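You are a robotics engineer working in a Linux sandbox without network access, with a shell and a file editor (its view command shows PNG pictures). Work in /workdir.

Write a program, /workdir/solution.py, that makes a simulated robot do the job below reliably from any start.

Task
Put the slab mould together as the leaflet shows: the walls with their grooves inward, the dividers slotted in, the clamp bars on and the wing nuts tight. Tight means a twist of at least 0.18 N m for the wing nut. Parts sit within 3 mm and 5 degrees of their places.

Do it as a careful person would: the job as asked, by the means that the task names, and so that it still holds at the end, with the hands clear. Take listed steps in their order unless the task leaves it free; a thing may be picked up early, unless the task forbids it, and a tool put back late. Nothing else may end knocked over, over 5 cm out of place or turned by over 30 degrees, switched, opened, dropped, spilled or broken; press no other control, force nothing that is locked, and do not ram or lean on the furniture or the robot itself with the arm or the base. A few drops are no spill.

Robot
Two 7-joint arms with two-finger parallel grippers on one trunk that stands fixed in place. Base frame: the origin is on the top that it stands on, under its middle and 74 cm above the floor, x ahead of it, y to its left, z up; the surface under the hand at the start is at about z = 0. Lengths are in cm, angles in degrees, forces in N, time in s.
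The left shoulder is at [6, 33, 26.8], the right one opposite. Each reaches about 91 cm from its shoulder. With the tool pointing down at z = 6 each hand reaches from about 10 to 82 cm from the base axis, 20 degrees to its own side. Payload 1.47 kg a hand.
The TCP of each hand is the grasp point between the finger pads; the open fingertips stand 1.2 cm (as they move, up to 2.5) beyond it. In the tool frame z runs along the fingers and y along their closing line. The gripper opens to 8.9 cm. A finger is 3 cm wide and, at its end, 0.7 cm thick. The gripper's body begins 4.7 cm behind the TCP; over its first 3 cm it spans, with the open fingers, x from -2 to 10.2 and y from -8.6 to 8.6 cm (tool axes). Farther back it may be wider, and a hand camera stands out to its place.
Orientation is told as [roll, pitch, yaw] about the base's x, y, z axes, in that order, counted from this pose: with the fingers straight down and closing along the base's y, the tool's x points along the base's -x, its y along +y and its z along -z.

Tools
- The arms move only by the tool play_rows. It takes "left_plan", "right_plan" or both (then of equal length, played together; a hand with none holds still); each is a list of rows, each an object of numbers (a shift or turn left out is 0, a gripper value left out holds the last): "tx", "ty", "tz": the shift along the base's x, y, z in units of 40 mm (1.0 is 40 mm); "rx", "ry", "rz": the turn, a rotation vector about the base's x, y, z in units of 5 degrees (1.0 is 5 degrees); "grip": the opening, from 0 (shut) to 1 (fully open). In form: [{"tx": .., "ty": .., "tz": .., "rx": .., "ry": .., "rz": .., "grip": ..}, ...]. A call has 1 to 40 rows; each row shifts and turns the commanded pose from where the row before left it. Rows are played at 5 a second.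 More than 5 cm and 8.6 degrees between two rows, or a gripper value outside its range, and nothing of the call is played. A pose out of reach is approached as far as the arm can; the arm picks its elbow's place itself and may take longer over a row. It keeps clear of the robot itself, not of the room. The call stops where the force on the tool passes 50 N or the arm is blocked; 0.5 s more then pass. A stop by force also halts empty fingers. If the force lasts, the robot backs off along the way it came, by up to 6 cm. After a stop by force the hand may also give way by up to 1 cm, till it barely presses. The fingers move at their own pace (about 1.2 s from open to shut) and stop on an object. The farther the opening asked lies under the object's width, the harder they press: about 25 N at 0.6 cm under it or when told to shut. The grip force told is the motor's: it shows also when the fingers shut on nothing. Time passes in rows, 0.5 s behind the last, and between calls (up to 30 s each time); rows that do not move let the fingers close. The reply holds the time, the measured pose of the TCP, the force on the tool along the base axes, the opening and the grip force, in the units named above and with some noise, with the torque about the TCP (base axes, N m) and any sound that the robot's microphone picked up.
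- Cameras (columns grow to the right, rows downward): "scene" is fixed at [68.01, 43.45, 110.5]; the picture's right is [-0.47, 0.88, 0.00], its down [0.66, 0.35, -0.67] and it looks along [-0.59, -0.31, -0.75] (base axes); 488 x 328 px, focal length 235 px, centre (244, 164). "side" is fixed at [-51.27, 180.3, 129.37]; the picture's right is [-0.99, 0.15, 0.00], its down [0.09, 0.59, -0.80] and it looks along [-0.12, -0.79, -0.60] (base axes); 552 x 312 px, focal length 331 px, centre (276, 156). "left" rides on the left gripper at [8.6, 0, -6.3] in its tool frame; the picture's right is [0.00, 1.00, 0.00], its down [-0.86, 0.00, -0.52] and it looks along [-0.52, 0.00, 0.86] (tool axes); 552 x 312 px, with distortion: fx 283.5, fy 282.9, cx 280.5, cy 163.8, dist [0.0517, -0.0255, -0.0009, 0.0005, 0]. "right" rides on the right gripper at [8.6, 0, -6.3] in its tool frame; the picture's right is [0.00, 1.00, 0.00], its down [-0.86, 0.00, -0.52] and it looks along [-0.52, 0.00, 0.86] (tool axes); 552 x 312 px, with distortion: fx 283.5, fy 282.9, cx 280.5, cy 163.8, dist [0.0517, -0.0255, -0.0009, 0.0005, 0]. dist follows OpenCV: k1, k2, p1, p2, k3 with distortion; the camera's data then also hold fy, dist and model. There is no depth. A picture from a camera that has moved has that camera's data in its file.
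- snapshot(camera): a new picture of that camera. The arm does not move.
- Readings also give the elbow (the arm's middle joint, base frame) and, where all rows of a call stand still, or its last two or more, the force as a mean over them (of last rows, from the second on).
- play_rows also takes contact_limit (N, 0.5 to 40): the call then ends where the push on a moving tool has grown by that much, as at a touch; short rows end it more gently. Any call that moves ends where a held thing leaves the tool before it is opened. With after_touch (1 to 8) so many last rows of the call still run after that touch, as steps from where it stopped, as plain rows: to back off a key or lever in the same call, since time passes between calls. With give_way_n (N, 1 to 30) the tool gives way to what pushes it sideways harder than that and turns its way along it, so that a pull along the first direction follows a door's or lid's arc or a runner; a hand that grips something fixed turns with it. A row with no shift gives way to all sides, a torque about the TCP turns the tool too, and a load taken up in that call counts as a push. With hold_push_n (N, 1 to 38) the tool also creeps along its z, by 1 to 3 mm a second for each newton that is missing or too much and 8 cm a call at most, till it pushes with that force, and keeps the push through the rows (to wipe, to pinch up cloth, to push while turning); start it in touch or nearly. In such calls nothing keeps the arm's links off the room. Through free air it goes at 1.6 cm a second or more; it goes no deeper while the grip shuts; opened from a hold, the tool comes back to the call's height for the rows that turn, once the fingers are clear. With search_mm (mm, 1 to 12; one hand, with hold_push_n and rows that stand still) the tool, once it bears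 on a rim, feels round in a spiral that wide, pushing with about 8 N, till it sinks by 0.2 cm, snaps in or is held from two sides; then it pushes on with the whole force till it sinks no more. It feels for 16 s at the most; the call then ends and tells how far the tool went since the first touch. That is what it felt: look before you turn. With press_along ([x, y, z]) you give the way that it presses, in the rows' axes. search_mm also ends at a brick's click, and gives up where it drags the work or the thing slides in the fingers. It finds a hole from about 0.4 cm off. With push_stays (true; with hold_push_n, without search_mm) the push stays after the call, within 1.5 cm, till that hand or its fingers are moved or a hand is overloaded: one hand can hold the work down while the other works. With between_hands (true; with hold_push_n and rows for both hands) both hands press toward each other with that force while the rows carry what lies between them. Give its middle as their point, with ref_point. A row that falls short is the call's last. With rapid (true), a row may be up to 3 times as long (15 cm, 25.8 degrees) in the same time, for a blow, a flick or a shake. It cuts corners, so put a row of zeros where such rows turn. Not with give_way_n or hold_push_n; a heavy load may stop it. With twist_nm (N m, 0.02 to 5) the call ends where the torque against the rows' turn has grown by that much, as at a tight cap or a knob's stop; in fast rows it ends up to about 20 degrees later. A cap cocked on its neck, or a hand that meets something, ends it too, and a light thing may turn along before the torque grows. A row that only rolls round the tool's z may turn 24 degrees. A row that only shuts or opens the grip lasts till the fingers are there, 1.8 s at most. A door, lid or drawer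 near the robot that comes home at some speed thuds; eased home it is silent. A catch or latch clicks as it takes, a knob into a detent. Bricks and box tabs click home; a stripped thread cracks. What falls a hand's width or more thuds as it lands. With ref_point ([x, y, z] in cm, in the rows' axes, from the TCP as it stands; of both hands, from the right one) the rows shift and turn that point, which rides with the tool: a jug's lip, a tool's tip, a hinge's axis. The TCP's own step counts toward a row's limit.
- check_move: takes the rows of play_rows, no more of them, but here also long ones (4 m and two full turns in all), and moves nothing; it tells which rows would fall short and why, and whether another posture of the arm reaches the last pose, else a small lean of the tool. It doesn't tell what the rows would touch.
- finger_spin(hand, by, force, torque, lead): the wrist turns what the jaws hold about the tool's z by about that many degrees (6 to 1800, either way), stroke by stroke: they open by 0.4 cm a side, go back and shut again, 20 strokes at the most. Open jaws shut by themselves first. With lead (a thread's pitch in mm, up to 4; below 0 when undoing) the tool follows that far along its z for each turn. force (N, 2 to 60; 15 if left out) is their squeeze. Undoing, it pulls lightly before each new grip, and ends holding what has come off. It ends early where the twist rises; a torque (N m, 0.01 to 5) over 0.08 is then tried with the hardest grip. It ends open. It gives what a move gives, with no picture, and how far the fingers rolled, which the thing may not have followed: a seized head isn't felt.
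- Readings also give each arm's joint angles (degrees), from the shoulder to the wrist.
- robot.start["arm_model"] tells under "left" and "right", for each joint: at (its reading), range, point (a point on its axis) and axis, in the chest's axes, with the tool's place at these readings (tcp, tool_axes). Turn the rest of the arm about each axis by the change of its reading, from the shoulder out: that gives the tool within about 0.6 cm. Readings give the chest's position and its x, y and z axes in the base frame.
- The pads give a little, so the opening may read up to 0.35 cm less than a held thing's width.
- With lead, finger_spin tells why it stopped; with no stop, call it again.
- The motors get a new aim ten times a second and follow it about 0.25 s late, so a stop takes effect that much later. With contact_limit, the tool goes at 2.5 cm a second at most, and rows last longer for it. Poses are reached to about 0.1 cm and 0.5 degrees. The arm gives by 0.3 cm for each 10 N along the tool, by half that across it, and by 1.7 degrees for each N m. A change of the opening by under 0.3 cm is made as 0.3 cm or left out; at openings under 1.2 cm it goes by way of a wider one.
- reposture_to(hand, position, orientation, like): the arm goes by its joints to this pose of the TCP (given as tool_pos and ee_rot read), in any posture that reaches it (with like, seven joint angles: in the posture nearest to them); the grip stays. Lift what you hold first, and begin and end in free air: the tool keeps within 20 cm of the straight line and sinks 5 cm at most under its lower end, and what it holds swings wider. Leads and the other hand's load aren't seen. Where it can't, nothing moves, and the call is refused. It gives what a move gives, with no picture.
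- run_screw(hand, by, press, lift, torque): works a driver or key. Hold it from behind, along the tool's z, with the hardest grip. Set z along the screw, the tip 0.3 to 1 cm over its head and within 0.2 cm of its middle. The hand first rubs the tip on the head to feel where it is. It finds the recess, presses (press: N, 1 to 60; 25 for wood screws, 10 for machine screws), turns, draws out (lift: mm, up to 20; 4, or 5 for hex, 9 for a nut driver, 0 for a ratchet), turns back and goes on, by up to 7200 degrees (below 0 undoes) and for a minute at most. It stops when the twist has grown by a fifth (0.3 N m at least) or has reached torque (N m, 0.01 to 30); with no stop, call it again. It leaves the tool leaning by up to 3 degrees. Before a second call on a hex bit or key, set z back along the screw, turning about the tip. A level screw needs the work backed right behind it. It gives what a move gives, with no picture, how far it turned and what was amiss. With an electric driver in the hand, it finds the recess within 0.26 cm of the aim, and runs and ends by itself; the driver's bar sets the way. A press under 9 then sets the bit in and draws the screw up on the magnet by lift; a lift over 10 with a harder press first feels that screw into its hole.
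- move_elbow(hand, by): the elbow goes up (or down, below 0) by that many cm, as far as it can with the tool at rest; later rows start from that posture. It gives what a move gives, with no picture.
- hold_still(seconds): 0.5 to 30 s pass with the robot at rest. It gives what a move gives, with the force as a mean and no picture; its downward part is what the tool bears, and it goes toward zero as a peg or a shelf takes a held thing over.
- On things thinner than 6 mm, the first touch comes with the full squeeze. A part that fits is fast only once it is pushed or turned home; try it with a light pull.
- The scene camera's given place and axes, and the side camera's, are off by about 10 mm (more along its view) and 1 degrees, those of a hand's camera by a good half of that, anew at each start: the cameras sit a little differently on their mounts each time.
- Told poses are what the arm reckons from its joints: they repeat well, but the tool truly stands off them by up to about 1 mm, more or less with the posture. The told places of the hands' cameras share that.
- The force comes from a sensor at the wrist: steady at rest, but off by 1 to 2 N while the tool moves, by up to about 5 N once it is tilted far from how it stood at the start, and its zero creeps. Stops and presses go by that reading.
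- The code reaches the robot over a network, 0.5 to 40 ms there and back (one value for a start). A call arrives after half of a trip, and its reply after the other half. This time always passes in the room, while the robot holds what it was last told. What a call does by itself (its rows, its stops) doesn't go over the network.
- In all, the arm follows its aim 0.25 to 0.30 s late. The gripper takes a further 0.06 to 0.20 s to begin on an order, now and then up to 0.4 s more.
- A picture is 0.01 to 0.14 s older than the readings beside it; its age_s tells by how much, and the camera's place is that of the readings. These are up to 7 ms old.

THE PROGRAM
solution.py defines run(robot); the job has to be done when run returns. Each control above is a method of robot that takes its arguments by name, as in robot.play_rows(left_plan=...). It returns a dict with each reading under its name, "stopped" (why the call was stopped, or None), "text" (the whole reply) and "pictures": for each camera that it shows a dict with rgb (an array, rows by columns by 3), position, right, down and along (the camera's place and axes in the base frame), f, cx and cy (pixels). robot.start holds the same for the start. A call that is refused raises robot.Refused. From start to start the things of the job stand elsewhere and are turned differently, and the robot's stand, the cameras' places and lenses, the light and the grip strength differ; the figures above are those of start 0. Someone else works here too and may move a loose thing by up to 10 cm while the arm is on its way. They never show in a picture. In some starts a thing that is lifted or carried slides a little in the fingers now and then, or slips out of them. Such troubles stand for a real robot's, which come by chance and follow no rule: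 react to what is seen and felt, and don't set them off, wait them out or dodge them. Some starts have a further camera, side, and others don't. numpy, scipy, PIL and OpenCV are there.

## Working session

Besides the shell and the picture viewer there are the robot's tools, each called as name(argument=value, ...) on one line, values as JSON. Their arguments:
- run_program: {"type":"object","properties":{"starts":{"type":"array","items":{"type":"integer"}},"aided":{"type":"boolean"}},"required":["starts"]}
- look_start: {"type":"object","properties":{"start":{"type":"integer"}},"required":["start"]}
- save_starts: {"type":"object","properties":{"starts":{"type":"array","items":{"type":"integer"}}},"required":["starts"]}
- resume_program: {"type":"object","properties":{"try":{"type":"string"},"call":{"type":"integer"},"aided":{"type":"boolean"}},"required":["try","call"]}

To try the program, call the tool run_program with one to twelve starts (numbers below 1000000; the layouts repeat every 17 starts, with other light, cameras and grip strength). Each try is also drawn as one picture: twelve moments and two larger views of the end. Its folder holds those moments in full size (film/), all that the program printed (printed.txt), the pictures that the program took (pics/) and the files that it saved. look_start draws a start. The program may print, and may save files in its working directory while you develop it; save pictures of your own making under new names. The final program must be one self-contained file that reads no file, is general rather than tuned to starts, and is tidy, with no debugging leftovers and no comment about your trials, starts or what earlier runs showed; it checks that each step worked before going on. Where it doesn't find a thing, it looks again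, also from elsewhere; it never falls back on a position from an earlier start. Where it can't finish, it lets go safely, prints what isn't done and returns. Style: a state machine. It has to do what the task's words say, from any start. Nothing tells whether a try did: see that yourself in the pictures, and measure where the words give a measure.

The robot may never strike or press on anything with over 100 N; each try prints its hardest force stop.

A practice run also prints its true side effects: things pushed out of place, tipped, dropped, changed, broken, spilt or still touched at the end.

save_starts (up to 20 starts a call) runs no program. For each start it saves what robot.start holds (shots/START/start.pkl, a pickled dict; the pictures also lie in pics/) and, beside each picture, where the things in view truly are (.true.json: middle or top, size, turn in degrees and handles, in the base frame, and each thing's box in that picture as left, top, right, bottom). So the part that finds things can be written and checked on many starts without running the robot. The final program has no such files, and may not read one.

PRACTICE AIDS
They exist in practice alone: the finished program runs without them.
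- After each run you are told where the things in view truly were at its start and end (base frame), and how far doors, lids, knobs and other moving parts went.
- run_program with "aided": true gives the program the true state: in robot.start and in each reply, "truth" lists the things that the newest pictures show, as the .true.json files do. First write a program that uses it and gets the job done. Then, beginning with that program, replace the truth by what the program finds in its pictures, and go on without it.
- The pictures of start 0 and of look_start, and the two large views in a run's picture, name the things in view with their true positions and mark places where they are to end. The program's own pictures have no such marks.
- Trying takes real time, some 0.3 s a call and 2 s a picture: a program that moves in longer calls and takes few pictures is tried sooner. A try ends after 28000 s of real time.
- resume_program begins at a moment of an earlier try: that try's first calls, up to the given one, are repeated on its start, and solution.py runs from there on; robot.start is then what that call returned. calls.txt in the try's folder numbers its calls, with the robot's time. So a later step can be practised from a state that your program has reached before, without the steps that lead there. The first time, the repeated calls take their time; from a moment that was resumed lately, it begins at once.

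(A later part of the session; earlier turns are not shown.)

```bash
cd /workdir && cat src/a_head.py src/b_boxes.py src/c_arm.py
```

```text
"""Assembles the slab mould: long walls, short walls, dividers, clamp bars and wing nuts.

Lengths are in cm and angles in degrees. The job runs as a state machine (class Job).
"""
import contextlib
import functools
import itertools
import math

import cv2
import numpy as np
from scipy.spatial.transform import Rotation

HANDS = ("left", "right")
X, Y, Z = np.eye(3)
TOOL_DOWN = np.diag([-1.0, 1.0, -1.0])


class Trouble(Exception):
    """A step did not work; the state machine decides how to go on."""


class NoWay(Trouble):
    """A hand cannot get to a pose, or the robot would not carry out a call."""


class MouldMoved(Trouble):
    """The mould is not where it was thought to be."""


class Missing(Trouble):
    """A part is not where it was thought to be; it was last known near a point."""

    def __init__(self, text, kind, point):
        super().__init__(text)
        self.kind, self.point = kind, point


# ---------------------------------------------------------------- poses

def spin(vector):
    """Rotation matrix of a rotation vector in degrees."""
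    return cv2.Rodrigues(np.radians(np.asarray(vector, float)))[0]


def spin_of(matrix):
    """Rotation vector in degrees of a rotation matrix."""
    return Rotation.from_matrix(matrix).as_rotvec(degrees=True)


def wrap(angle, period=360.0):
    return (angle + period / 2) % period - period / 2


def heading(vector):
    return math.degrees(math.atan2(vector[1], vector[0]))


def direction(angle):
    return np.array([math.cos(math.radians(angle)), math.sin(math.radians(angle)), 0.0])


def unit(vector):
    return vector / np.linalg.norm(vector)


class Pose:
    """A rigid placement: position p and axes R (as columns)."""

    def __init__(self, p=(0, 0, 0), R=None):
        self.p = np.array(p, float)
        self.R = np.eye(3) if R is None else np.array(R, float)

    def __matmul__(self, other):
        return Pose(self.p + self.R @ other.p, self.R @ other.R)

    def __call__(self, points):
        return np.asarray(points, float) @ self.R.T + self.p

    def local(self, points):
        return (np.asarray(points, float) - self.p) @ self.R

    def inv(self):
        back = np.linalg.inv(self.R)
        return Pose(-back @ self.p, back)

    def moved(self, shift):
        return Pose(self.p + shift, self.R)

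    def raised(self, height):
        return self.moved(height * Z)

    def backed(self, distance):
        """This pose, drawn back along its own z."""
        return self.moved(-distance * self.R[:, 2])

    def at_height(self, height):
        return self.raised(height - self.p[2])

    def turned(self, vector, about=None):
        """This pose turned by a rotation vector (outer axes) about a point."""
        about = self.p if about is None else np.asarray(about, float)
        turn = spin(vector)
        return Pose(about + turn @ (self.p - about), turn @ self.R)

    def gap(self, other):
        """Shift and turn (outer axes) that lead from this pose to the other."""
        return other.p - self.p, spin_of(other.R @ self.R.T)

    @property
    def yaw(self):
        return heading(self.R[:, 0])


def flat(x, y, z=0.0, yaw=0.0):
    return Pose((x, y, z), spin(yaw * Z))


def tool_axes(yaw, pitch=0.0, roll=0.0):
    return spin(yaw * Z) @ spin(roll * X) @ spin(pitch * Y) @ TOOL_DOWN


# ---------------------------------------------------------------- boxes

class Boxes:
    """A set of boxes in any orientation; they stand for all that can hide or hit something."""

    def __init__(self, centres=(), axes=(), halves=()):
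        self.centres = np.reshape(centres, (-1, 3)).astype(float)
        self.axes = np.reshape(axes, (-1, 3, 3)).astype(float)
        self.halves = np.reshape(halves, (-1, 3)).astype(float)

    @staticmethod
    def spanning(*spans):
        """Upright boxes, each given as (x0, x1, y0, y1, z0, z1)."""
        ends = np.reshape(spans, (-1, 3, 2))
        return Boxes(ends.mean(2), [np.eye(3)] * len(ends), np.abs(ends[..., 1] - ends[..., 0]) / 2)

    @staticmethod
    def rod(start, end, radius, overhang=0.0):
        along = unit(end - start)
        across = unit(np.cross(along, X if abs(along[2]) > 0.9 else Z))
        return Boxes((start + end) / 2, np.c_[along, across, np.cross(along, across)],
                     (np.linalg.norm(end - start) / 2 + overhang, radius, radius))

    @staticmethod
    def column(x, y, radius, low, high):
        """A round column, as three boxes that make a hexagon."""
        return Boxes([(x, y, (low + high) / 2)] * 3, [spin(60 * turn * Z) for turn in range(3)],
                     [(radius, 0.58 * radius, (high - low) / 2)] * 3)

    def __add__(self, other):
        return Boxes(np.r_[self.centres, other.centres], np.r_[self.axes, other.axes],
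                     np.r_[self.halves, other.halves])

    def placed(self, pose):
        return Boxes(pose(self.centres), pose.R @ self.axes, self.halves)

    def grown(self, margin):
        return Boxes(self.centres, self.axes, self.halves + margin)

    def above(self, height):
        """The boxes that reach over a height."""
        tall = self.corners()[..., 2].max(1) > height
        return Boxes(self.centres[tall], self.axes[tall], self.halves[tall])

    def corners(self):
        signs = np.array([(x, y, z) for x in (-1, 1) for y in (-1, 1) for z in (-1, 1)])
        return self.centres[:, None] + (signs * self.halves[:, None]) @ self.axes.transpose(0, 2, 1)

    def distance(self, other):
        """Lower bound of the gap between two sets (separating axes); below 0 they overlap."""
        if not len(self.centres) or not len(other.centres):
            return math.inf
        between = other.centres[None] - self.centres[:, None]
        outside = np.maximum(np.abs(np.einsum("abi,bij->abj", between, other.axes)) - other.halves, 0)
        rough = np.linalg.norm(outside, axis=2)
        a, b = np.nonzero(rough - np.linalg.norm(self.halves, axis=1)[:, None] <= rough.min())
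        ours, theirs = self.axes[a].transpose(0, 2, 1), other.axes[b].transpose(0, 2, 1)
        crossed = np.cross(ours[:, :, None], theirs[:, None]).reshape(-1, 9, 3)
        lengths = np.linalg.norm(crossed, axis=2, keepdims=True)
        tests = np.concatenate([ours, theirs, np.where(lengths > 1e-3, crossed / np.maximum(lengths, 1e-3), Z)], 1)
        apart = np.abs(tests @ between[a, b, :, None])
        apart -= np.abs(tests @ self.axes[a]) @ self.halves[a, :, None]
        apart -= np.abs(tests @ other.axes[b]) @ other.halves[b, :, None]
        return float(apart.max(1).min())

    def hide(self, points, eye, slack=0.0):
        """Which points lie behind a box as seen from the eye, by more than the slack."""
        rays = points - eye
        last = 1 - slack / np.linalg.norm(rays, axis=1)
        hidden = np.zeros(len(points), bool)
        for centre, axes, half in zip(self.centres, self.axes, self.halves):
            start, way = (eye - centre) @ axes, rays @ axes + 1e-9
            low, high = (-half - start) / way, (half - start) / way
            enter, leave = np.minimum(low, high).max(1), np.maximum(low, high).min(1)
            hidden |= (enter < leave) & (enter > 0) & (enter < last)
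        return hidden


def joined(sets):
    return sum(sets, Boxes())


BENCH = Boxes.spanning((-200, 200, -200, 200, -10, -0.25))

# ---------------------------------------------------------------- arms

FULL_OPEN = 8.87
CAMERA_AT = np.array([8.6, 0.0, -6.3])
CAMERA_SLANT = 31.2
CAMERA_ALONG = spin(-CAMERA_SLANT * Y) @ Z
LOST, BUMPED = "left the tool", "force"
FOLDED = 179.0  # with the elbow bent further than this, the arm has to swing it out sideways


def finger_reach(opening):
    """How far the fingertips stand beyond the TCP at this opening."""
    return float(np.interp(opening, [0, 1.3, 2.7, 4.0, 5.0, 6.2, 7.5, 8.87],
                           [2.47, 2.53, 2.52, 2.44, 2.32, 2.09, 1.73, 1.24]))


def finger_boxes(opening):
    tip, pad, spans = finger_reach(opening), opening / 2, []
    for side in (1, -1):
        spans += [(-1.55, 1.55, side * pad, side * (pad + 0.7), tip - 5.0, tip),
                  (-1.0, 1.0, side * pad, side * (pad + 1.3), tip - 5.0, tip - 1.1),
                  (-1.7, 1.7, side * max(pad - 0.3, 0), side * (pad + 3.0), -4.7, tip - 4.3)]
    return Boxes.spanning(*spans)


def gripper_boxes(opening, body_margin=0.0):
    """The fingers, the gripper's body, and the camera on its bracket, in the tool's frame."""
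    knuckle = 6.0 + 0.29 * opening
    body = Boxes.spanning((-1.9, 1.9, 0.9 - knuckle, knuckle - 0.9, -5.6, -4.7), (-2.1, 2.1, -knuckle, knuckle, -9.0, -5.6),
                          (-3.0, 3.0, -5.6, 5.6, -10.0, -7.0), (-3.8, 3.8, -5.6, 5.6, -17.0, -10.0))
    camera = Boxes(CAMERA_AT - 1.9 * CAMERA_ALONG, spin(-CAMERA_SLANT * Y), (1.35, 1.35, 1.35))
    bracket = Boxes.rod(np.array([3.0, 0, -12.0]), CAMERA_AT - 3.0 * CAMERA_ALONG, 0.7)
    return finger_boxes(opening) + (body + camera + bracket).grown(body_margin)


class Chain:
    """Kinematics of one arm."""

    def __init__(self, model, chest):
        self.zero = np.array(model["at"], float)
        self.limits = np.array(model["range"], float)
        self.points = chest(model["point"])
        self.axes = np.array(model["axis"], float) @ chest.R.T
        self.axes /= np.linalg.norm(self.axes, axis=1)[:, None]
        axes = Rotation.from_matrix(np.array(model["tool_axes"], float).T).as_matrix()
        self.tool = chest @ Pose(model["tcp"], axes)
        self.shoulder = self.points[0]
        self.sense = np.sign(self.axes[0, 2])

    def frames(self, joints):
        """The tool's pose, and a point and the axis of every joint."""
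        R, p = np.eye(3), np.zeros(3)
        points, axes = [], []
        for point, axis, angle in zip(self.points, self.axes, joints - self.zero):
            points.append(R @ point + p)
            axes.append(R @ axis)
            R = R @ spin(axis * angle)
            p = points[-1] - R @ point
        return Pose(p, R) @ self.tool, np.array(points), np.array(axes)

    def links(self, joints):
        """Boxes around the upper arm, the forearm and the wrist."""
        tool, points, _ = self.frames(joints)
        return (Boxes.rod(points[1], points[2], 8.0, 5.0) + Boxes.rod(points[3], points[4], 7.5, 5.0)
                + Boxes.rod(points[4], points[6], 5.5, 4.5) + Boxes.rod(points[6], tool(-16 * Z), 4.2))

    def solve(self, pose, loosely=False):
        """Elbow-up joint angles for a tool pose, or None where it is out of reach."""
        azimuth = heading(pose.p - 25 * pose.R[:, 2] - self.shoulder)
        side = pose.R[:, 1]
        roll = (heading(side) - 90 - azimuth) % 360 if abs(side[2]) < 0.7 else \
            (heading(-pose.R[:, 0]) - azimuth) % 360
        joints = np.array([self.sense * azimuth, 0, 0, 115, 0, 65, self.sense * (180 - roll)])
        free = [0, 1, 3, 4, 5, 6]
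        for _ in range(40):
            tool, points, axes = self.frames(joints)
            shift, turn = tool.gap(pose)
            error = np.r_[shift, 20 * np.radians(turn)]
            if np.linalg.norm(error) < 0.02:
                joints[6] = wrap(joints[6])
                return joints if loosely or self.margin(joints) > 0 else None
            jacobian = np.c_[np.cross(axes, tool.p - points), 20 * axes].T[:, free]
            step = np.degrees(jacobian.T @ np.linalg.solve(jacobian @ jacobian.T + 0.3 * np.eye(6), error))
            joints[free] += step * min(1.0, 20 / np.abs(step).max())
        return None

    def arc(self, first, last):
        """The tool's poses on the way from one set of joint angles to another, without the ends."""
        distance = np.linalg.norm(self.frames(last)[0].p - self.frames(first)[0].p)
        count = math.ceil(max(np.abs(last - first).max() / 10, distance / 4, 1))
        return [self.frames(joints)[0] for joints in np.linspace(first, last, count + 1)[1:-1]]

    @staticmethod
    def folding(joints):
        """The bend of the elbow; a forearm that is rolled sideways comes nearer to the shoulder."""
        return joints[3] + 7 * abs(math.sin(math.radians(joints[4])))

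    def margin(self, joints):
        """Degrees left to the nearest joint limit, to a stretched elbow or wrist, or to a fully folded elbow."""
        above = np.delete(self.limits[:, 1] - joints, 3)
        return min((joints - self.limits[:, 0]).min(), above.min(), joints[3] - 27, joints[5] - 3,
                   19 + 3 * (FOLDED - self.folding(joints)))


def row(shift=(0, 0, 0), turn=(0, 0, 0), opening=None):
    values = dict(zip(("tx", "ty", "tz", "rx", "ry", "rz"),
                      [float(v) / 4 for v in shift] + [float(v) / 5 for v in turn]))
    if opening is not None:
        values["grip"] = float(np.clip(opening / FULL_OPEN, 0, 1))
    return values


def rows_between(start, end, step=3.0, turn_step=7.5):
    shift, turn = start.gap(end)
    count = max(1, math.ceil(max(np.linalg.norm(shift) / step, np.linalg.norm(turn) / turn_step)))
    return [row(shift / count, turn / count)] * count


def roll_rows(angle, step):
    """Rows that turn the tool about the vertical."""
    count = max(1, math.ceil(abs(angle) / step))
    return [row(turn=angle / count * Z)] * count


class Link:
    """The robot and its newest readings."""

    def __init__(self, robot):
        self.robot = robot
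        self.reading = dict(robot.start)

    def call(self, name, **arguments):
        try:
            reply = getattr(self.robot, name)(**arguments)
        except self.robot.Refused as refusal:
            raise NoWay(f"{name} was refused: {refusal}") from None
        self.reading.update(reply)
        return reply


class Arm:
    """Moves of one hand."""

    def __init__(self, link, hand):
        self.link, self.hand = link, hand
        start = link.robot.start
        chest = Pose(start["chest position"], Rotation.from_matrix(np.array(start["chest axes"]).T).as_matrix())
        self.chain = Chain(start["arm_model"][hand], chest)
        column = functools.partial(Boxes.column, *self.chain.shoulder[:2])
        self.stem = column(6.4, 0, 1.5) + column(5.0, 0, 33)
        self.pedestal = self.stem + column(7.5, 15, 33)
        self.held, self.held_width = None, 0.0
        self.balked = self.wary = False
        self.eye = Eye()

    def read(self, name):
        return np.array(self.link.reading[f"{self.hand}_{name}"], float)

    @property
    def pose(self):
        turn = Rotation.from_euler("xyz", self.read("ee_rot"), degrees=True).as_matrix()
        return Pose(self.read("tool_pos"), turn @ TOOL_DOWN)

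    @property
    def opening(self):
        return float(self.read("gripper_width"))

    @property
    def hand_boxes(self):
        """The gripper and what it holds, in the tool's frame."""
        return gripper_boxes(self.opening) + (self.held.boxes if self.held else Boxes())

    def boxes(self, margin=0.0):
        """The whole arm as it stands now, with a margin round its links."""
        links = self.chain.links(self.read("joint angles")).grown(margin)
        return self.pedestal + links + self.hand_boxes.placed(self.pose)

    def check_hold(self, stopped=None):
        if self.held and (self.opening < self.held_width / 2 or LOST in (stopped or "")):
            kind, self.held = self.held.kind, None
            raise Missing(f"the {kind.name} slipped out of the {self.hand} hand", kind, self.pose.p)

    def play(self, rows, **options):
        """Plays rows; returns why they were stopped, or None."""
        for first in range(0, len(rows), 40):
            stopped = self.link.call("play_rows", **{f"{self.hand}_plan": rows[first:first + 40]}, **options)["stopped"]
            self.check_hold(stopped)
            if stopped:
                return stopped
        return None

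    def line(self, goal, step=3.0):
        """A straight move through free air."""
        self.follow([goal], step)

    def follow(self, path, step=3.0):
        """Moves through a list of poses in free air; an arm that has once met something there goes by feel.

        It tries once more after a near miss, and where a thing that was only touched was taken for a lost one.
        """
        for _ in range(2):
            rows = [each for start, end in zip([self.pose] + path, path) for each in rows_between(start, end, step)]
            stopped = self.play(rows + [row()], **({"contact_limit": 15} if self.wary else {})) or ""
            shift, turn = map(np.linalg.norm, self.pose.gap(path[-1]))
            if not stopped and shift < 0.6 and turn < 2:
                return
            if BUMPED in stopped and LOST not in stopped:
                self.wary = True
                raise Trouble(f"the {self.hand} hand met something on its way")
            if not stopped and shift < 2:
                path = path[-1:]
            elif LOST not in stopped:
                break
        raise NoWay(f"the {self.hand} hand did not arrive: {stopped or 'it fell short'}")

    def straighten(self):
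        """Brings the elbow back over the arm where it has wandered off sideways without need."""
        plain = self.chain.solve(self.pose)
        if plain is not None and self.chain.folding(plain) < FOLDED:
            elbows = [self.chain.frames(joints)[1][2:4] for joints in (plain, self.read("joint angles"))]
            if np.linalg.norm(elbows[0] - elbows[1], axis=1).max() > 4:
                with contextlib.suppress(NoWay):
                    self.reposture(self.pose)

    def reposture(self, goal):
        """Goes to a pose by the joints, into the elbow-up posture."""
        joints = self.chain.solve(goal)
        if joints is None:
            raise NoWay(f"a pose is out of the {self.hand} hand's reach")
        angles = Rotation.from_matrix(goal.R @ TOOL_DOWN).as_euler("xyz", degrees=True)
        self.link.call("reposture_to", hand=self.hand, position=goal.p.tolist(),
                       orientation=angles.tolist(), like=joints.tolist())
        self.check_hold()

    def set_opening(self, opening):
        self.held = None
        self.play([row(opening=opening), row()])
        return self.opening

    def shut(self):
        """Shuts the fingers; returns the width of what they hold."""
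        self.play([row(opening=0), row()])
        return self.opening

    def release(self, opening, distance=7):
        """Opens the fingers and draws them back."""
        self.set_opening(opening)
        self.line(self.pose.backed(distance))

    def take(self, thing):
        """Notes a thing as held; the pads have centred it and turned it square to them."""
        pose = self.pose.inv() @ thing.pose
        side = max(np.r_[pose.R.T, -pose.R.T], key=lambda axis: axis[1])
        pose = pose.turned(np.degrees(np.cross(side, Y)), about=2 * Z)
        self.held = Thing(thing.kind, pose.moved(-pose(thing.kind.middle)[1] * Y))
        self.held_width = self.opening

    @property
    def load(self):
        """The held part where it is in the room."""
        return Thing(self.held.kind, self.pose @ self.held.pose)

    def holding(self, pose):
        """The tool's pose that brings the held part to a pose."""
        return pose @ self.held.pose.inv()

    def wrench(self):
        """Force and torque on the tool at rest."""
        self.play([row()] * 3)
        return self.read("contact_force"), self.read("wrist_torque")

    def twist(self, count):
        """The torque about the vertical on the tool at rest, as the mean of some readings."""
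        readings = []
        for _ in range(count):
            self.play([row()])
            readings.append(self.read("wrist_torque")[2])
        return np.mean(readings)

    def feel(self, shift, limit=3.0, step=0.15):
        """Moves until the tool touches something; tells whether it did."""
        shift = np.asarray(shift, float)
        count = max(1, math.ceil(np.linalg.norm(shift) / step))
        return self.play([row(shift / count)] * count, contact_limit=limit) is not None

    def settle(self, goal, reach=0.03, turn=0.09, tilt=0.13):
        """Brings the tool very near a pose.

        The arm comes to rest up to half a control step from its aim, and differently after each
        little excursion; so it makes excursions until the reading is good.
        """
        stages = ((lambda s, t: np.linalg.norm(t[:2]) < tilt, np.zeros(3), goal.R @ [0.9, 0.9, 0]),
                  (lambda s, t: abs(t[2]) < turn, np.zeros(3), 1.3 * Z),
                  (lambda s, t: np.linalg.norm(s[:2]) < reach and abs(s[2]) < 0.08, 0.5 * Z, np.zeros(3)))
        for stage, (good, away, twist) in enumerate(stages):
            for attempt in range(14):
                shift, angles = self.pose.gap(goal)
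                if good(shift, angles):
                    break
                gain = 1.0 if attempt == 0 else 0.45
                angles = angles * ([1, 1, 1], [0, 0, 1], [0, 0, 0])[stage]
                lift = away if stage else 0.3 * Z
                self.play([row(lift + gain * shift, twist + gain * angles), row(-lift, -twist), row()])


def looking_at(point, distance, yaw, slant):
    """The tool pose from which the hand camera looks at a point, so many degrees off the vertical."""
    R = tool_axes(yaw, CAMERA_SLANT - slant)
    return Pose(np.asarray(point, float) - R @ (CAMERA_AT + distance * CAMERA_ALONG), R)
```

```bash
cd /workdir && cat src/g_room.py src/fa_mould.py src/f_nuts.py
```

```text
# ---------------------------------------------------------------- keeping clear

TRUNK = Boxes.column(0, 0, 5.6, 0, 5) + Boxes.column(0, 0, 5.0, 5, 16) + Boxes.column(0, 0, 2.5, 16, 100)
BEHIND_TRUNK = Boxes.spanning((-100, -9, -18, 18, 0, 100))
WRIST_MARGIN = 10.0
DETOUR = np.array([25, 20, 0, 25, 20, 25, 40])
LEVERS = np.array([0.8, 0.9, 0, 0.7, 0.4, 0.5, 0.3])  # cm that the hand moves for a degree of each joint


def descent(height, end):
    """Poses straight down from a height to a pose, without that."""
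    return [end.at_height(z) for z in np.arange(height, end.p[2] + 0.1, -4.0)]


class Room:
    """What stands around the arms, and ways that keep clear of it."""

    def __init__(self, arms):
        self.arms = arms
        self.fixtures, self.other_work, self.cautious = Boxes(), Boxes(), True
        self.mould, self.loose, self.free_spots = None, [], []
        self.chance = np.random.default_rng(0)

    @property
    def things(self):
        return (self.mould.things if self.mould else []) + self.loose

    def other(self, arm):
        return self.arms[1 - self.arms.index(arm)]

    def obstacles(self, arm, without=(), other_arm=True):
        """Everything that this arm could hit; the other arm may be left out if it is to be parked."""
        other = self.other(arm)
        boxes = BENCH + TRUNK + self.fixtures + joined(thing.boxes for thing in self.things if thing not in without)
        boxes += self.other_work if self.cautious else Boxes()
        boxes += other.pedestal + Boxes.column(*other.chain.shoulder[:2], 12.5, 17, 36)
        return boxes + other.boxes(1.5) if other_arm else boxes

    @staticmethod
    def clearance(arm, joints, hand_boxes, obstacles):
        hand = hand_boxes.placed(arm.chain.frames(joints)[0])
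        return min(hand.distance(obstacles + arm.stem.grown(0.4) + BEHIND_TRUNK),
                   arm.chain.links(joints).distance(obstacles) + 1.0)

    def gap(self, arm, pose, hand_boxes, obstacles, wrist_margin=WRIST_MARGIN):
        """Clearance of an arm with its tool at a pose; minus infinity where it can't get there."""
        joints = arm.chain.solve(pose)
        if joints is None or arm.chain.margin(joints) < wrist_margin:
            return -math.inf
        return self.clearance(arm, joints, hand_boxes, obstacles)

    def effort(self, arm, pose, opening, thing=None, approach=7):
        """How awkward it is to come down to a pose with the fingers open; infinite where it can't be done."""
        hand, obstacles = gripper_boxes(opening, 0.7), self.obstacles(arm, [thing], other_arm=False)
        if any(self.gap(arm, via, hand, obstacles) < 0.1 for via in (pose, pose.raised(2.5))):
            return math.inf
        clearance = self.gap(arm, pose.backed(approach), hand, obstacles)
        if clearance < 0.5:
            return math.inf
        joints = arm.chain.solve(pose)
        return max(0, 30 - arm.chain.margin(joints)) / 6 + max(0, 3 - clearance) / 2 + abs(joints[3] - 120) / 60

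    @staticmethod
    def within_reach(arm, pose):
        """The pose, drawn toward the shoulder if it would stretch the arm."""
        inward = unit((arm.chain.shoulder - pose.p) * [1, 1, 0])
        for pull in np.arange(0, 20, 1.5):
            joints = arm.chain.solve(pose.moved(pull * inward))
            if joints is not None and joints[3] > 36:
                return pose.moved(pull * inward)
        return pose

    @staticmethod
    def plain_routes(arm, goal):
        """Straight to the goal; or up, across and down, the lowest first."""
        start, chain = arm.pose, arm.chain
        arc = chain.arc(chain.solve(start, loosely=True), chain.solve(goal))
        shares = np.linspace(0, 1, len(arc) + 2)[1:-1]
        chord = [Pose(start.p + share * (goal.p - start.p), via.R) for share, via in zip(shares, arc)]
        inward = [via.moved(12 * math.sin(math.pi * share) * unit((chain.shoulder - via.p) * [1, 1, 0]))
                  for share, via in zip(shares, arc)]
        yield [], chord, []
        for height, track in itertools.product(np.arange(max(start.p[2], goal.p[2]), 52, 4.0), (chord, arc, inward)):
            yield descent(height, start)[::-1], [via.at_height(height) for via in track], descent(height, goal)

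    def winding_route(self, first, last, is_free):
        """Joint angles along a free way, or None: two trees of paths grow toward each other from its ends."""
        def branches(path, aim):
            count = math.ceil(np.linalg.norm((aim - path[-1]) * LEVERS) / 2.5)
            steps = list(itertools.takewhile(is_free, np.linspace(path[-1], aim, count + 1)[1:]))
            return [path + steps[:length] for length in range(len(steps) + 1)], len(steps) == count

        def grow(tree, aim):
            paths, arrived = branches(min(tree, key=lambda path: np.linalg.norm((aim - path[-1]) * LEVERS)), aim)
            tree += paths[1:]
            return paths[-1], arrived

        trees = [[first]], [[last]]
        for attempt in range(300):
            side = attempt % 2
            around = first + self.chance.random() * (last - first)
            ours, _ = grow(trees[side], around + self.chance.normal(size=7) * DETOUR * min(1.3, 0.5 + attempt / 60))
            theirs, met = grow(trees[1 - side], ours[-1])
            if met:
                route = theirs + ours[-2::-1] if side else ours + theirs[-2::-1]
                for _ in range(25):
                    start, end = sorted(self.chance.integers(len(route), size=2))
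                    paths, arrived = branches(route[:start + 1], route[end])
                    route = paths[-1] + route[end + 1:] if arrived else route
                return route[1:-1]
        return None

    def way(self, arm, goal):
        """Poses that lead safely to the goal, each with its clearance. After a balk, a winding way comes first."""
        obstacles, hand, chain = self.obstacles(arm), arm.hand_boxes, arm.chain
        first, last = chain.solve(arm.pose, loosely=True), chain.solve(goal)
        if first is None or last is None:
            raise NoWay(f"a pose is out of the {arm.hand} hand's reach")
        ends = [(end.p, self.clearance(arm, joints, hand, obstacles) - 0.3) for end, joints in ((arm.pose, first), (goal, last))]

        def plain(need):
            for route in self.plain_routes(arm, goal):
                leasts = min(need, ends[0][1]), need, min(need, ends[1][1])
                vias = [(self.within_reach(arm, via), least) for stretch, least in zip(route, leasts) for via in stretch]
                if all(self.gap(arm, via, hand, obstacles, 2) >= least for via, least in vias):
                    joints = [first] + [chain.solve(via) for via, _ in vias] + [last]
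                    if np.abs(np.diff(joints, axis=0)).max() < 45:
                        return joints[1:-1]
            return None

        def winding(need):
            def is_free(joints):
                point = chain.frames(joints)[0].p
                least = min(need, *(slack + 0.1 * np.linalg.norm(point - end) for end, slack in ends))
                return (chain.margin(joints) >= min(5, chain.margin(first), chain.margin(last))
                        and joints[5] >= min(20, first[5], last[5]) and self.clearance(arm, joints, hand, obstacles) >= least)
            return self.winding_route(first, last, is_free)

        for need, search in itertools.product((2.0, 0.8), (winding, plain) if arm.balked else (plain, winding)):
            route = search(need)
            log('   way', arm.hand, search.__name__, need, route and len(route)) if search is winding or need < 2 else None
            if route is not None:
                return [(chain.frames(via)[0], self.clearance(arm, via, hand, obstacles)) for via in route] + [(goal, 0.0)]
        raise NoWay(f"no free way was found for the {arm.hand} hand")

    def go(self, arm, goal):
        """Moves along a free way, in legs between which the elbow is brought back."""
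        way, leg = self.way(arm, goal), []
        arm.balked = True
        for via, gap in way:
            leg.append(via)
            if via is goal or len(leg) >= 7 and gap > 4:
                arm.follow(leg)
                if via is not goal:
                    arm.straighten()
                leg = []
        arm.balked = False

    def back_out(self, arm):
        """Feels a hand up and toward its own side of the room, after a move that went wrong."""
        if arm.pose.p[2] < 18:
            arm.feel((18 - arm.pose.p[2]) * Z, limit=10, step=0.5)
        if arm.balked:
            home = arm.chain.shoulder + 36 * unit((arm.pose.p - arm.chain.shoulder) * [1, 1, 0])
            arm.feel(6 * unit(home - arm.pose.p), limit=10, step=0.5)
        arm.straighten()

    def park(self, arm):
        """Takes an arm out of the other's way, as far to its own side as the room allows."""
        side = np.sign(arm.chain.shoulder[1])
        hand, obstacles = arm.hand_boxes, self.obstacles(arm)
        for azimuth in side * np.array([85, 65, 45, 25, 5, -15, -30, -45]):
            for radius in (32, 26):
                goal = Pose(arm.chain.shoulder * [1, 1, 0] + radius * direction(azimuth) + 34 * Z,
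                            tool_axes(azimuth + 180))
                if np.linalg.norm(goal.p - arm.pose.p) < 1:
                    return
                if self.gap(arm, goal, hand, obstacles) > 3:
                    with contextlib.suppress(NoWay):
                        return self.go(arm, goal)
        raise Trouble(f"no place was found to park the {arm.hand} arm")

    def view(self, arm):
        """A new picture of this arm's camera."""
        picture = arm.link.call("snapshot", camera=arm.hand)["pictures"][arm.hand]
        fingers = finger_boxes(arm.opening).grown(0.15).placed(arm.pose)
        return View(picture, arm.eye, TRUNK + self.other(arm).boxes() + arm.pedestal + fingers)

    def viewpoints(self, arm, point, distance, count, slants=(CAMERA_SLANT, 15, 45, 0, 55)):
        """Up to so many safe poses from which the camera sees a point, spread round it."""
        hand = arm.hand_boxes
        obstacles = self.obstacles(arm, other_arm=False)
        screens = self.fixtures + TRUNK + arm.pedestal + self.other(arm).pedestal
        azimuth, poses = heading(point - arm.chain.shoulder), []
        for roll in range(20, 341, 20):
            for slant in slants:
                pose = looking_at(point, distance, azimuth + roll, slant)
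                if (self.gap(arm, pose, hand, obstacles, 17) > 2.5
                        and not screens.hide(point[None], pose(CAMERA_AT))[0]):
                    poses.append(pose)
                    break
        picks = sorted({int((index + 0.5) * len(poses) / count) for index in range(count)})
        poses = [poses[index] for index in picks] if poses else []
        return poses if (arm.pose.yaw + 180 - azimuth) % 360 < 180 else poses[::-1]

    def views_from(self, arm, poses):
        """Pictures from those of the poses that can be reached."""
        views = []
        if poses:
            self.park(self.other(arm))
        for pose in poses:
            with contextlib.suppress(NoWay):
                self.go(arm, pose)
                views.append(self.view(arm))
        return views


# ---------------------------------------------------------------- the mould

STROKE_OPENING, STROKE_LIFT = 4.4, 4.0


class Place:
    """Where a part belongs on the base. From the entry height down to its home, it has only a fine play.

    The rests are spots (x, y, z, turn) of the mould on which the part can stand level for a moment, the best first.
    """

    def __init__(self, kind, pose, entry, rests):
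        self.kind, self.pose, self.entry, self.rests = kind, pose, entry, rests
        self.home = THREAD_TOP if kind is NUT else pose.p[2]
        self.turns = range(0, 360, 30) if kind is NUT else (0,) if kind.grooves else (0, 180)
        self.sweep = range(0, -211, -30) if kind is NUT else (0,)
        self.thing = None


def leaflet_steps():
    """The places of the parts, step by step as the leaflet shows them."""
    sides, bar_top = (1, -1), RIM + BAR.height
    return [[Place(LONG_WALL, flat(0, 8.8 * side, PLATE_TOP, 90 + 90 * side), PLATE_TOP + 0.8,
                   [(0, y * side, FLOOR_TOP, 0) for y in (5, 0, 7)]) for side in sides],
            [Place(SHORT_WALL, flat(9.0 * side, 0, PLATE_TOP, 90 * side), RIM,
                   [(0.8 * side, 0, FLOOR_TOP, turn) for turn in (45, -45, 90, -90)]) for side in sides],
            [Place(TWO_SLOT, flat(0, 0, FLOOR_TOP), RIM,
                   [(x, y, RIM, 0) for x in (0, 4, -4) for y in (8.9, -8.9)] + [(0, 0, FLOOR_TOP, turn) for turn in (45, -45)])],
            [Place(ONE_SLOT, flat(CELL * side, 0, FLOOR_TOP, 90), RIM,
                   [(x * side, y, RIM, 0) for x in (5.7, 0, -5.7) for y in (4.4, -4.4)]) for side in sides],
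            [Place(BAR, flat(9.0 * side, 0, RIM, 90), STUD_TOP, [(x * side, 0, RIM, 0) for x in (5.75, 0, -5.75)])
             for side in sides],
            [Place(NUT, flat(x, y, bar_top), STUD_TOP, [(x, y - 3 * np.sign(y), bar_top, 0)]) for x, y in STUDS]]


class Mould:
    """The base and the parts that have been put on it. Each wing nut is tried for tightness twice, crosswise."""

    def __init__(self, pose):
        self.base = Thing(BASE, pose)
        self.level = 0.0
        self.steps = leaflet_steps()
        self.untried = [self.steps[-1][corner] for corner in (0, 3, 1, 2)] * 2

    @property
    def places(self):
        return [place for step in self.steps for place in step]

    @property
    def things(self):
        return [self.base] + [place.thing for place in self.places if place.thing]

    def open_places(self):
        """The empty places of the first step that isn't done."""
        return next(filter(None, ([place for place in step if not place.thing] for step in self.steps)), [])

    def target(self, place, turn=0):
        """The pose for a part, lined up with the grooves that take its ends."""
        pose = self.base.pose @ place.pose.turned(turn * Z)
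        grooves = [thing.pose(groove) for thing in self.things for groove in thing.kind.grooves]
        ends = pose(np.outer((-0.5, 0.5), place.kind.length * X))
        near = [groove for end in ends for groove in grooves if np.linalg.norm((groove - end)[:2]) < 0.5]
        if len(near) != 2:
            return pose
        return flat(*np.mean(near, 0)[:2], pose.p[2], heading(near[1] - near[0]))

    def move_to(self, pose):
        """Notes that the base stands at another pose, with all that is on it."""
        motion = pose @ self.base.pose.inv()
        for thing in self.things:
            thing.pose = motion @ thing.pose

    def measure(self, views, scenery, doubt=1.0):
        """Fits the mould as the leaflet shows it to new views, and then each part; returns the parts that don't show."""
        base = self.base.pose.at_height(self.level)
        places = [place for place in self.places if place.thing and place.kind.outlines]
        ideal = [Thing(BASE, base)] + [Thing(place.kind, base @ place.pose) for place in places]
        whole = Group(ideal, (doubt, doubt, 0.08, 0.07, 0.07, 3 * doubt))
        others = [thing for thing in scenery if thing.kind is NUT or thing not in self.things]
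        fit(views, [whole], others, reaches=COARSE if doubt > 0.5 else (4,) + FINE, choosy=True)
        log('  mould q %.2f n %d' % (whole.quality, whole.seen.sum()), whole.total, whole.spread)
        if whole.quality < 0.5:
            raise MouldMoved("the mould is not where it was")
        self.move_to(flat(*ideal[0].pose.p, ideal[0].pose.yaw))
        singles = [Group([place.thing], (0.05, 0.05, 0, 0, 0, 0.2)) for place in places]
        if singles:
            fit(views, singles, scenery, reaches=(2, 1.5), choosy=True)
        log('   singles', [(g.things[0].kind.name[:5], round(g.quality, 2), int(g.seen.sum()), g.total[[0, 1, 5]].round(3).tolist()) for g in singles])
        return [group.things[0] for group in singles if group.seen.sum() > 40 and group.quality < 0.4]

    def contains(self, place, thing):
        """Whether a part sits in a place; a wing nut need only be on its stud."""
        target = self.target(place)
        if thing.kind is NUT:
            return thing.pose.R[2, 2] > 0.9 and np.all(np.abs(thing.pose.p - target.p) < (0.35, 0.35, 1.0))
        gaps = [(thing.pose @ symmetry).gap(target) for symmetry in thing.kind.symmetries]
        return any(np.linalg.norm(shift) < 0.25 and np.linalg.norm(turn) < 3 for shift, turn in gaps)


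# ---------------------------------------------------------------- finding wing nuts

def goldness(colours):
    red, green, blue = np.moveaxis(colours, -1, 0)
    return np.clip(((np.minimum(red, green) - blue) / (np.maximum(red, green) + 8) - 0.2) / 0.2, 0, 1)


def nearest_views(views, point, blockers, count):
    """The nearest views that show a point."""
    showing = [view for view in views if view.within(view.project(point), 10)
               and not (blockers + view.robot_boxes).hide(point[None], view.pose.p)[0]]
    return sorted(showing, key=lambda view: np.linalg.norm(point - view.pose.p))[:count]


class NutSight:
    """The brass-coloured patches around a point in some views, to be compared with a wing nut's silhouette."""

    SIDE, PITCH = 40, 0.17

    def __init__(self, views, point, blockers):
        self.views = nearest_views(views, point, blockers, 6)
        grid = np.stack(np.meshgrid(*[np.arange(self.SIDE) - (self.SIDE - 1) / 2] * 2), -1)
        self.frames, gold, trust = [], [], []
        for view in self.views:
            distance = view.pose.local(point)[2]
            centre, scale = view.project(point), self.PITCH * view.focal[0] / distance
            pixels = centre + scale * grid
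            self.frames.append((centre, scale))
            gold.append(sample(goldness(view.colours(0.4)), pixels))
            glare = cv2.dilate((view.rgb[..., :2].min(2) > 235) * np.float32(1), np.ones((3, 3)))
            clear = (0.3 * view.free_mask() + 0.7 * view.free_mask(blockers)) * (1 - glare)
            trust.append(sample(clear, pixels) * min(1, 25 / distance))
        self.gold, self.trust = np.array(gold), np.array(trust)

    def silhouettes(self, pose):
        images = np.zeros((len(self.views), 3 * self.SIDE, 3 * self.SIDE), np.float32)
        corners = pose(NUT_PIECES)
        for image, view, (centre, scale) in zip(images, self.views, self.frames):
            for piece in ((view.project(corners) - centre) / scale + self.SIDE / 2) * 3 - 0.5:
                cv2.fillConvexPoly(image, cv2.convexHull((16 * piece).round().astype(np.int32)), 1.0, shift=4)
        return np.array([cv2.resize(image, None, fx=1 / 3, fy=1 / 3, interpolation=cv2.INTER_AREA) for image in images])

    def weighed(self, images, blur):
        return np.ravel([cv2.GaussianBlur(image, (0, 0), blur) for image in images * self.trust])

    def misfit(self, pose, blur):
        return self.weighed(self.silhouettes(pose) - self.gold, blur)

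    def quality(self, pose):
        """Overlap of the silhouettes and the brass colour in and around them."""
        shapes = self.silhouettes(pose)
        near = np.array([cv2.dilate(shape, np.ones((9, 9))) for shape in shapes]) * self.trust
        return float((np.minimum(shapes, self.gold) * near).sum() / max((np.maximum(shapes, self.gold) * near).sum(), 1))

    def without_rims(self, rates, pose, blur):
        """Takes out of the rates what a soft picture could mimic: it makes the brass look thinner."""
        rims = np.array([shape - cv2.erode(shape, None) for shape in self.silhouettes(pose)])
        for alone in np.eye(len(rims), dtype=np.float32):
            rim = self.weighed(rims * alone[:, None, None], blur)
            rates = rates - np.outer(rim, rim @ rates) / (rim @ rim + 1e-3)
        return rates

    def adjust(self, start, doubt, frame=None, blurs=(3, 2, 1.2, 0.8, 0.8, 0.8)):
        """The nut's pose that fits best near a start; the doubt holds 3 shifts and 3 turns in a frame."""
        probes, total = np.array([0.08] * 3 + [4.0] * 3), np.zeros(6)
        frame = frame or flat(*start(NUT.middle), start.yaw)

        def posed(step):
            return frame @ Pose(step[:3], spin(step[3:])) @ frame.inv() @ start

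        for blur in blurs:
            misfit = self.misfit(posed(total), blur)
            rates = np.array([self.misfit(posed(total + probe), blur) - misfit for probe in np.diag(probes)]).T / probes
            if blur < 1:
                rates = self.without_rims(rates, posed(total), blur)
            stiffness = np.maximum(doubt, 1e-3) ** -2 / blur
            total -= np.linalg.solve(rates.T @ rates + np.diag(stiffness), rates.T @ misfit + stiffness * total)
        return posed(total)

    def locate(self, point, height_doubt=1.0):
        """The nut near a point, however it lies, and how well it fits."""
        def resting(middle, yaw, tilt):
            return Pose(middle, spin(yaw * Z) @ spin(tilt * X)).backed(NUT.height / 2)

        point = self.adjust(resting(point, 0, 115), (1, 1, height_doubt, 0, 0, 0), blurs=(5, 4, 4))(NUT.middle)
        starts = [resting(point, yaw, tilt) for tilt in (115, 0) for yaw in range(0, 360, 20)]
        starts = sorted(starts, key=lambda pose: np.linalg.norm(self.misfit(pose, 1.5)))[:5]
        pose = max((self.adjust(start, (1, 1, height_doubt, 12, 12, 30)) for start in starts), key=self.quality)
        return self.quality(pose), Thing(NUT, pose)


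def find_nuts(views, frame, halves, heights, scenery):
    """Wing nuts that are not yet among the scenery, the plainest first."""
    blockers = joined(thing.boxes for thing in scenery)
    peaks, found = [], []
    for height in heights:
        plan = TopView(views, goldness, frame.at_height(height), halves, 0.25, blockers.above(height))
        blobs = cv2.GaussianBlur(plan.values, (0, 0), 3) - cv2.GaussianBlur(plan.values, (0, 0), 10)
        for _ in range(10):
            _, best, _, at = cv2.minMaxLoc(blobs)
            cv2.circle(blobs, at, 9, 0.0, -1)
            peaks.append((best, plan.place(*at)))

    def is_new(point):
        return all(np.linalg.norm(nut.middle - point) > 2.2 for nut in found + list(scenery) if nut.kind is NUT)

    for strength, point in sorted(peaks, key=lambda each: -each[0])[:12]:
        if strength > 0.12 and is_new(point):
            sight = NutSight(views, point, blockers)
            if len(sight.views) >= 2:
                quality, nut = sight.locate(point)
                log('   nut? %.2f q %.2f' % (strength, quality), point, nut.middle, len(sight.views))
                if quality > 0.55 and is_new(nut.middle) and blockers.distance(nut.boxes) > -0.5:
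                    nut.views = sight.views
                    found.append(nut)
    return found
```

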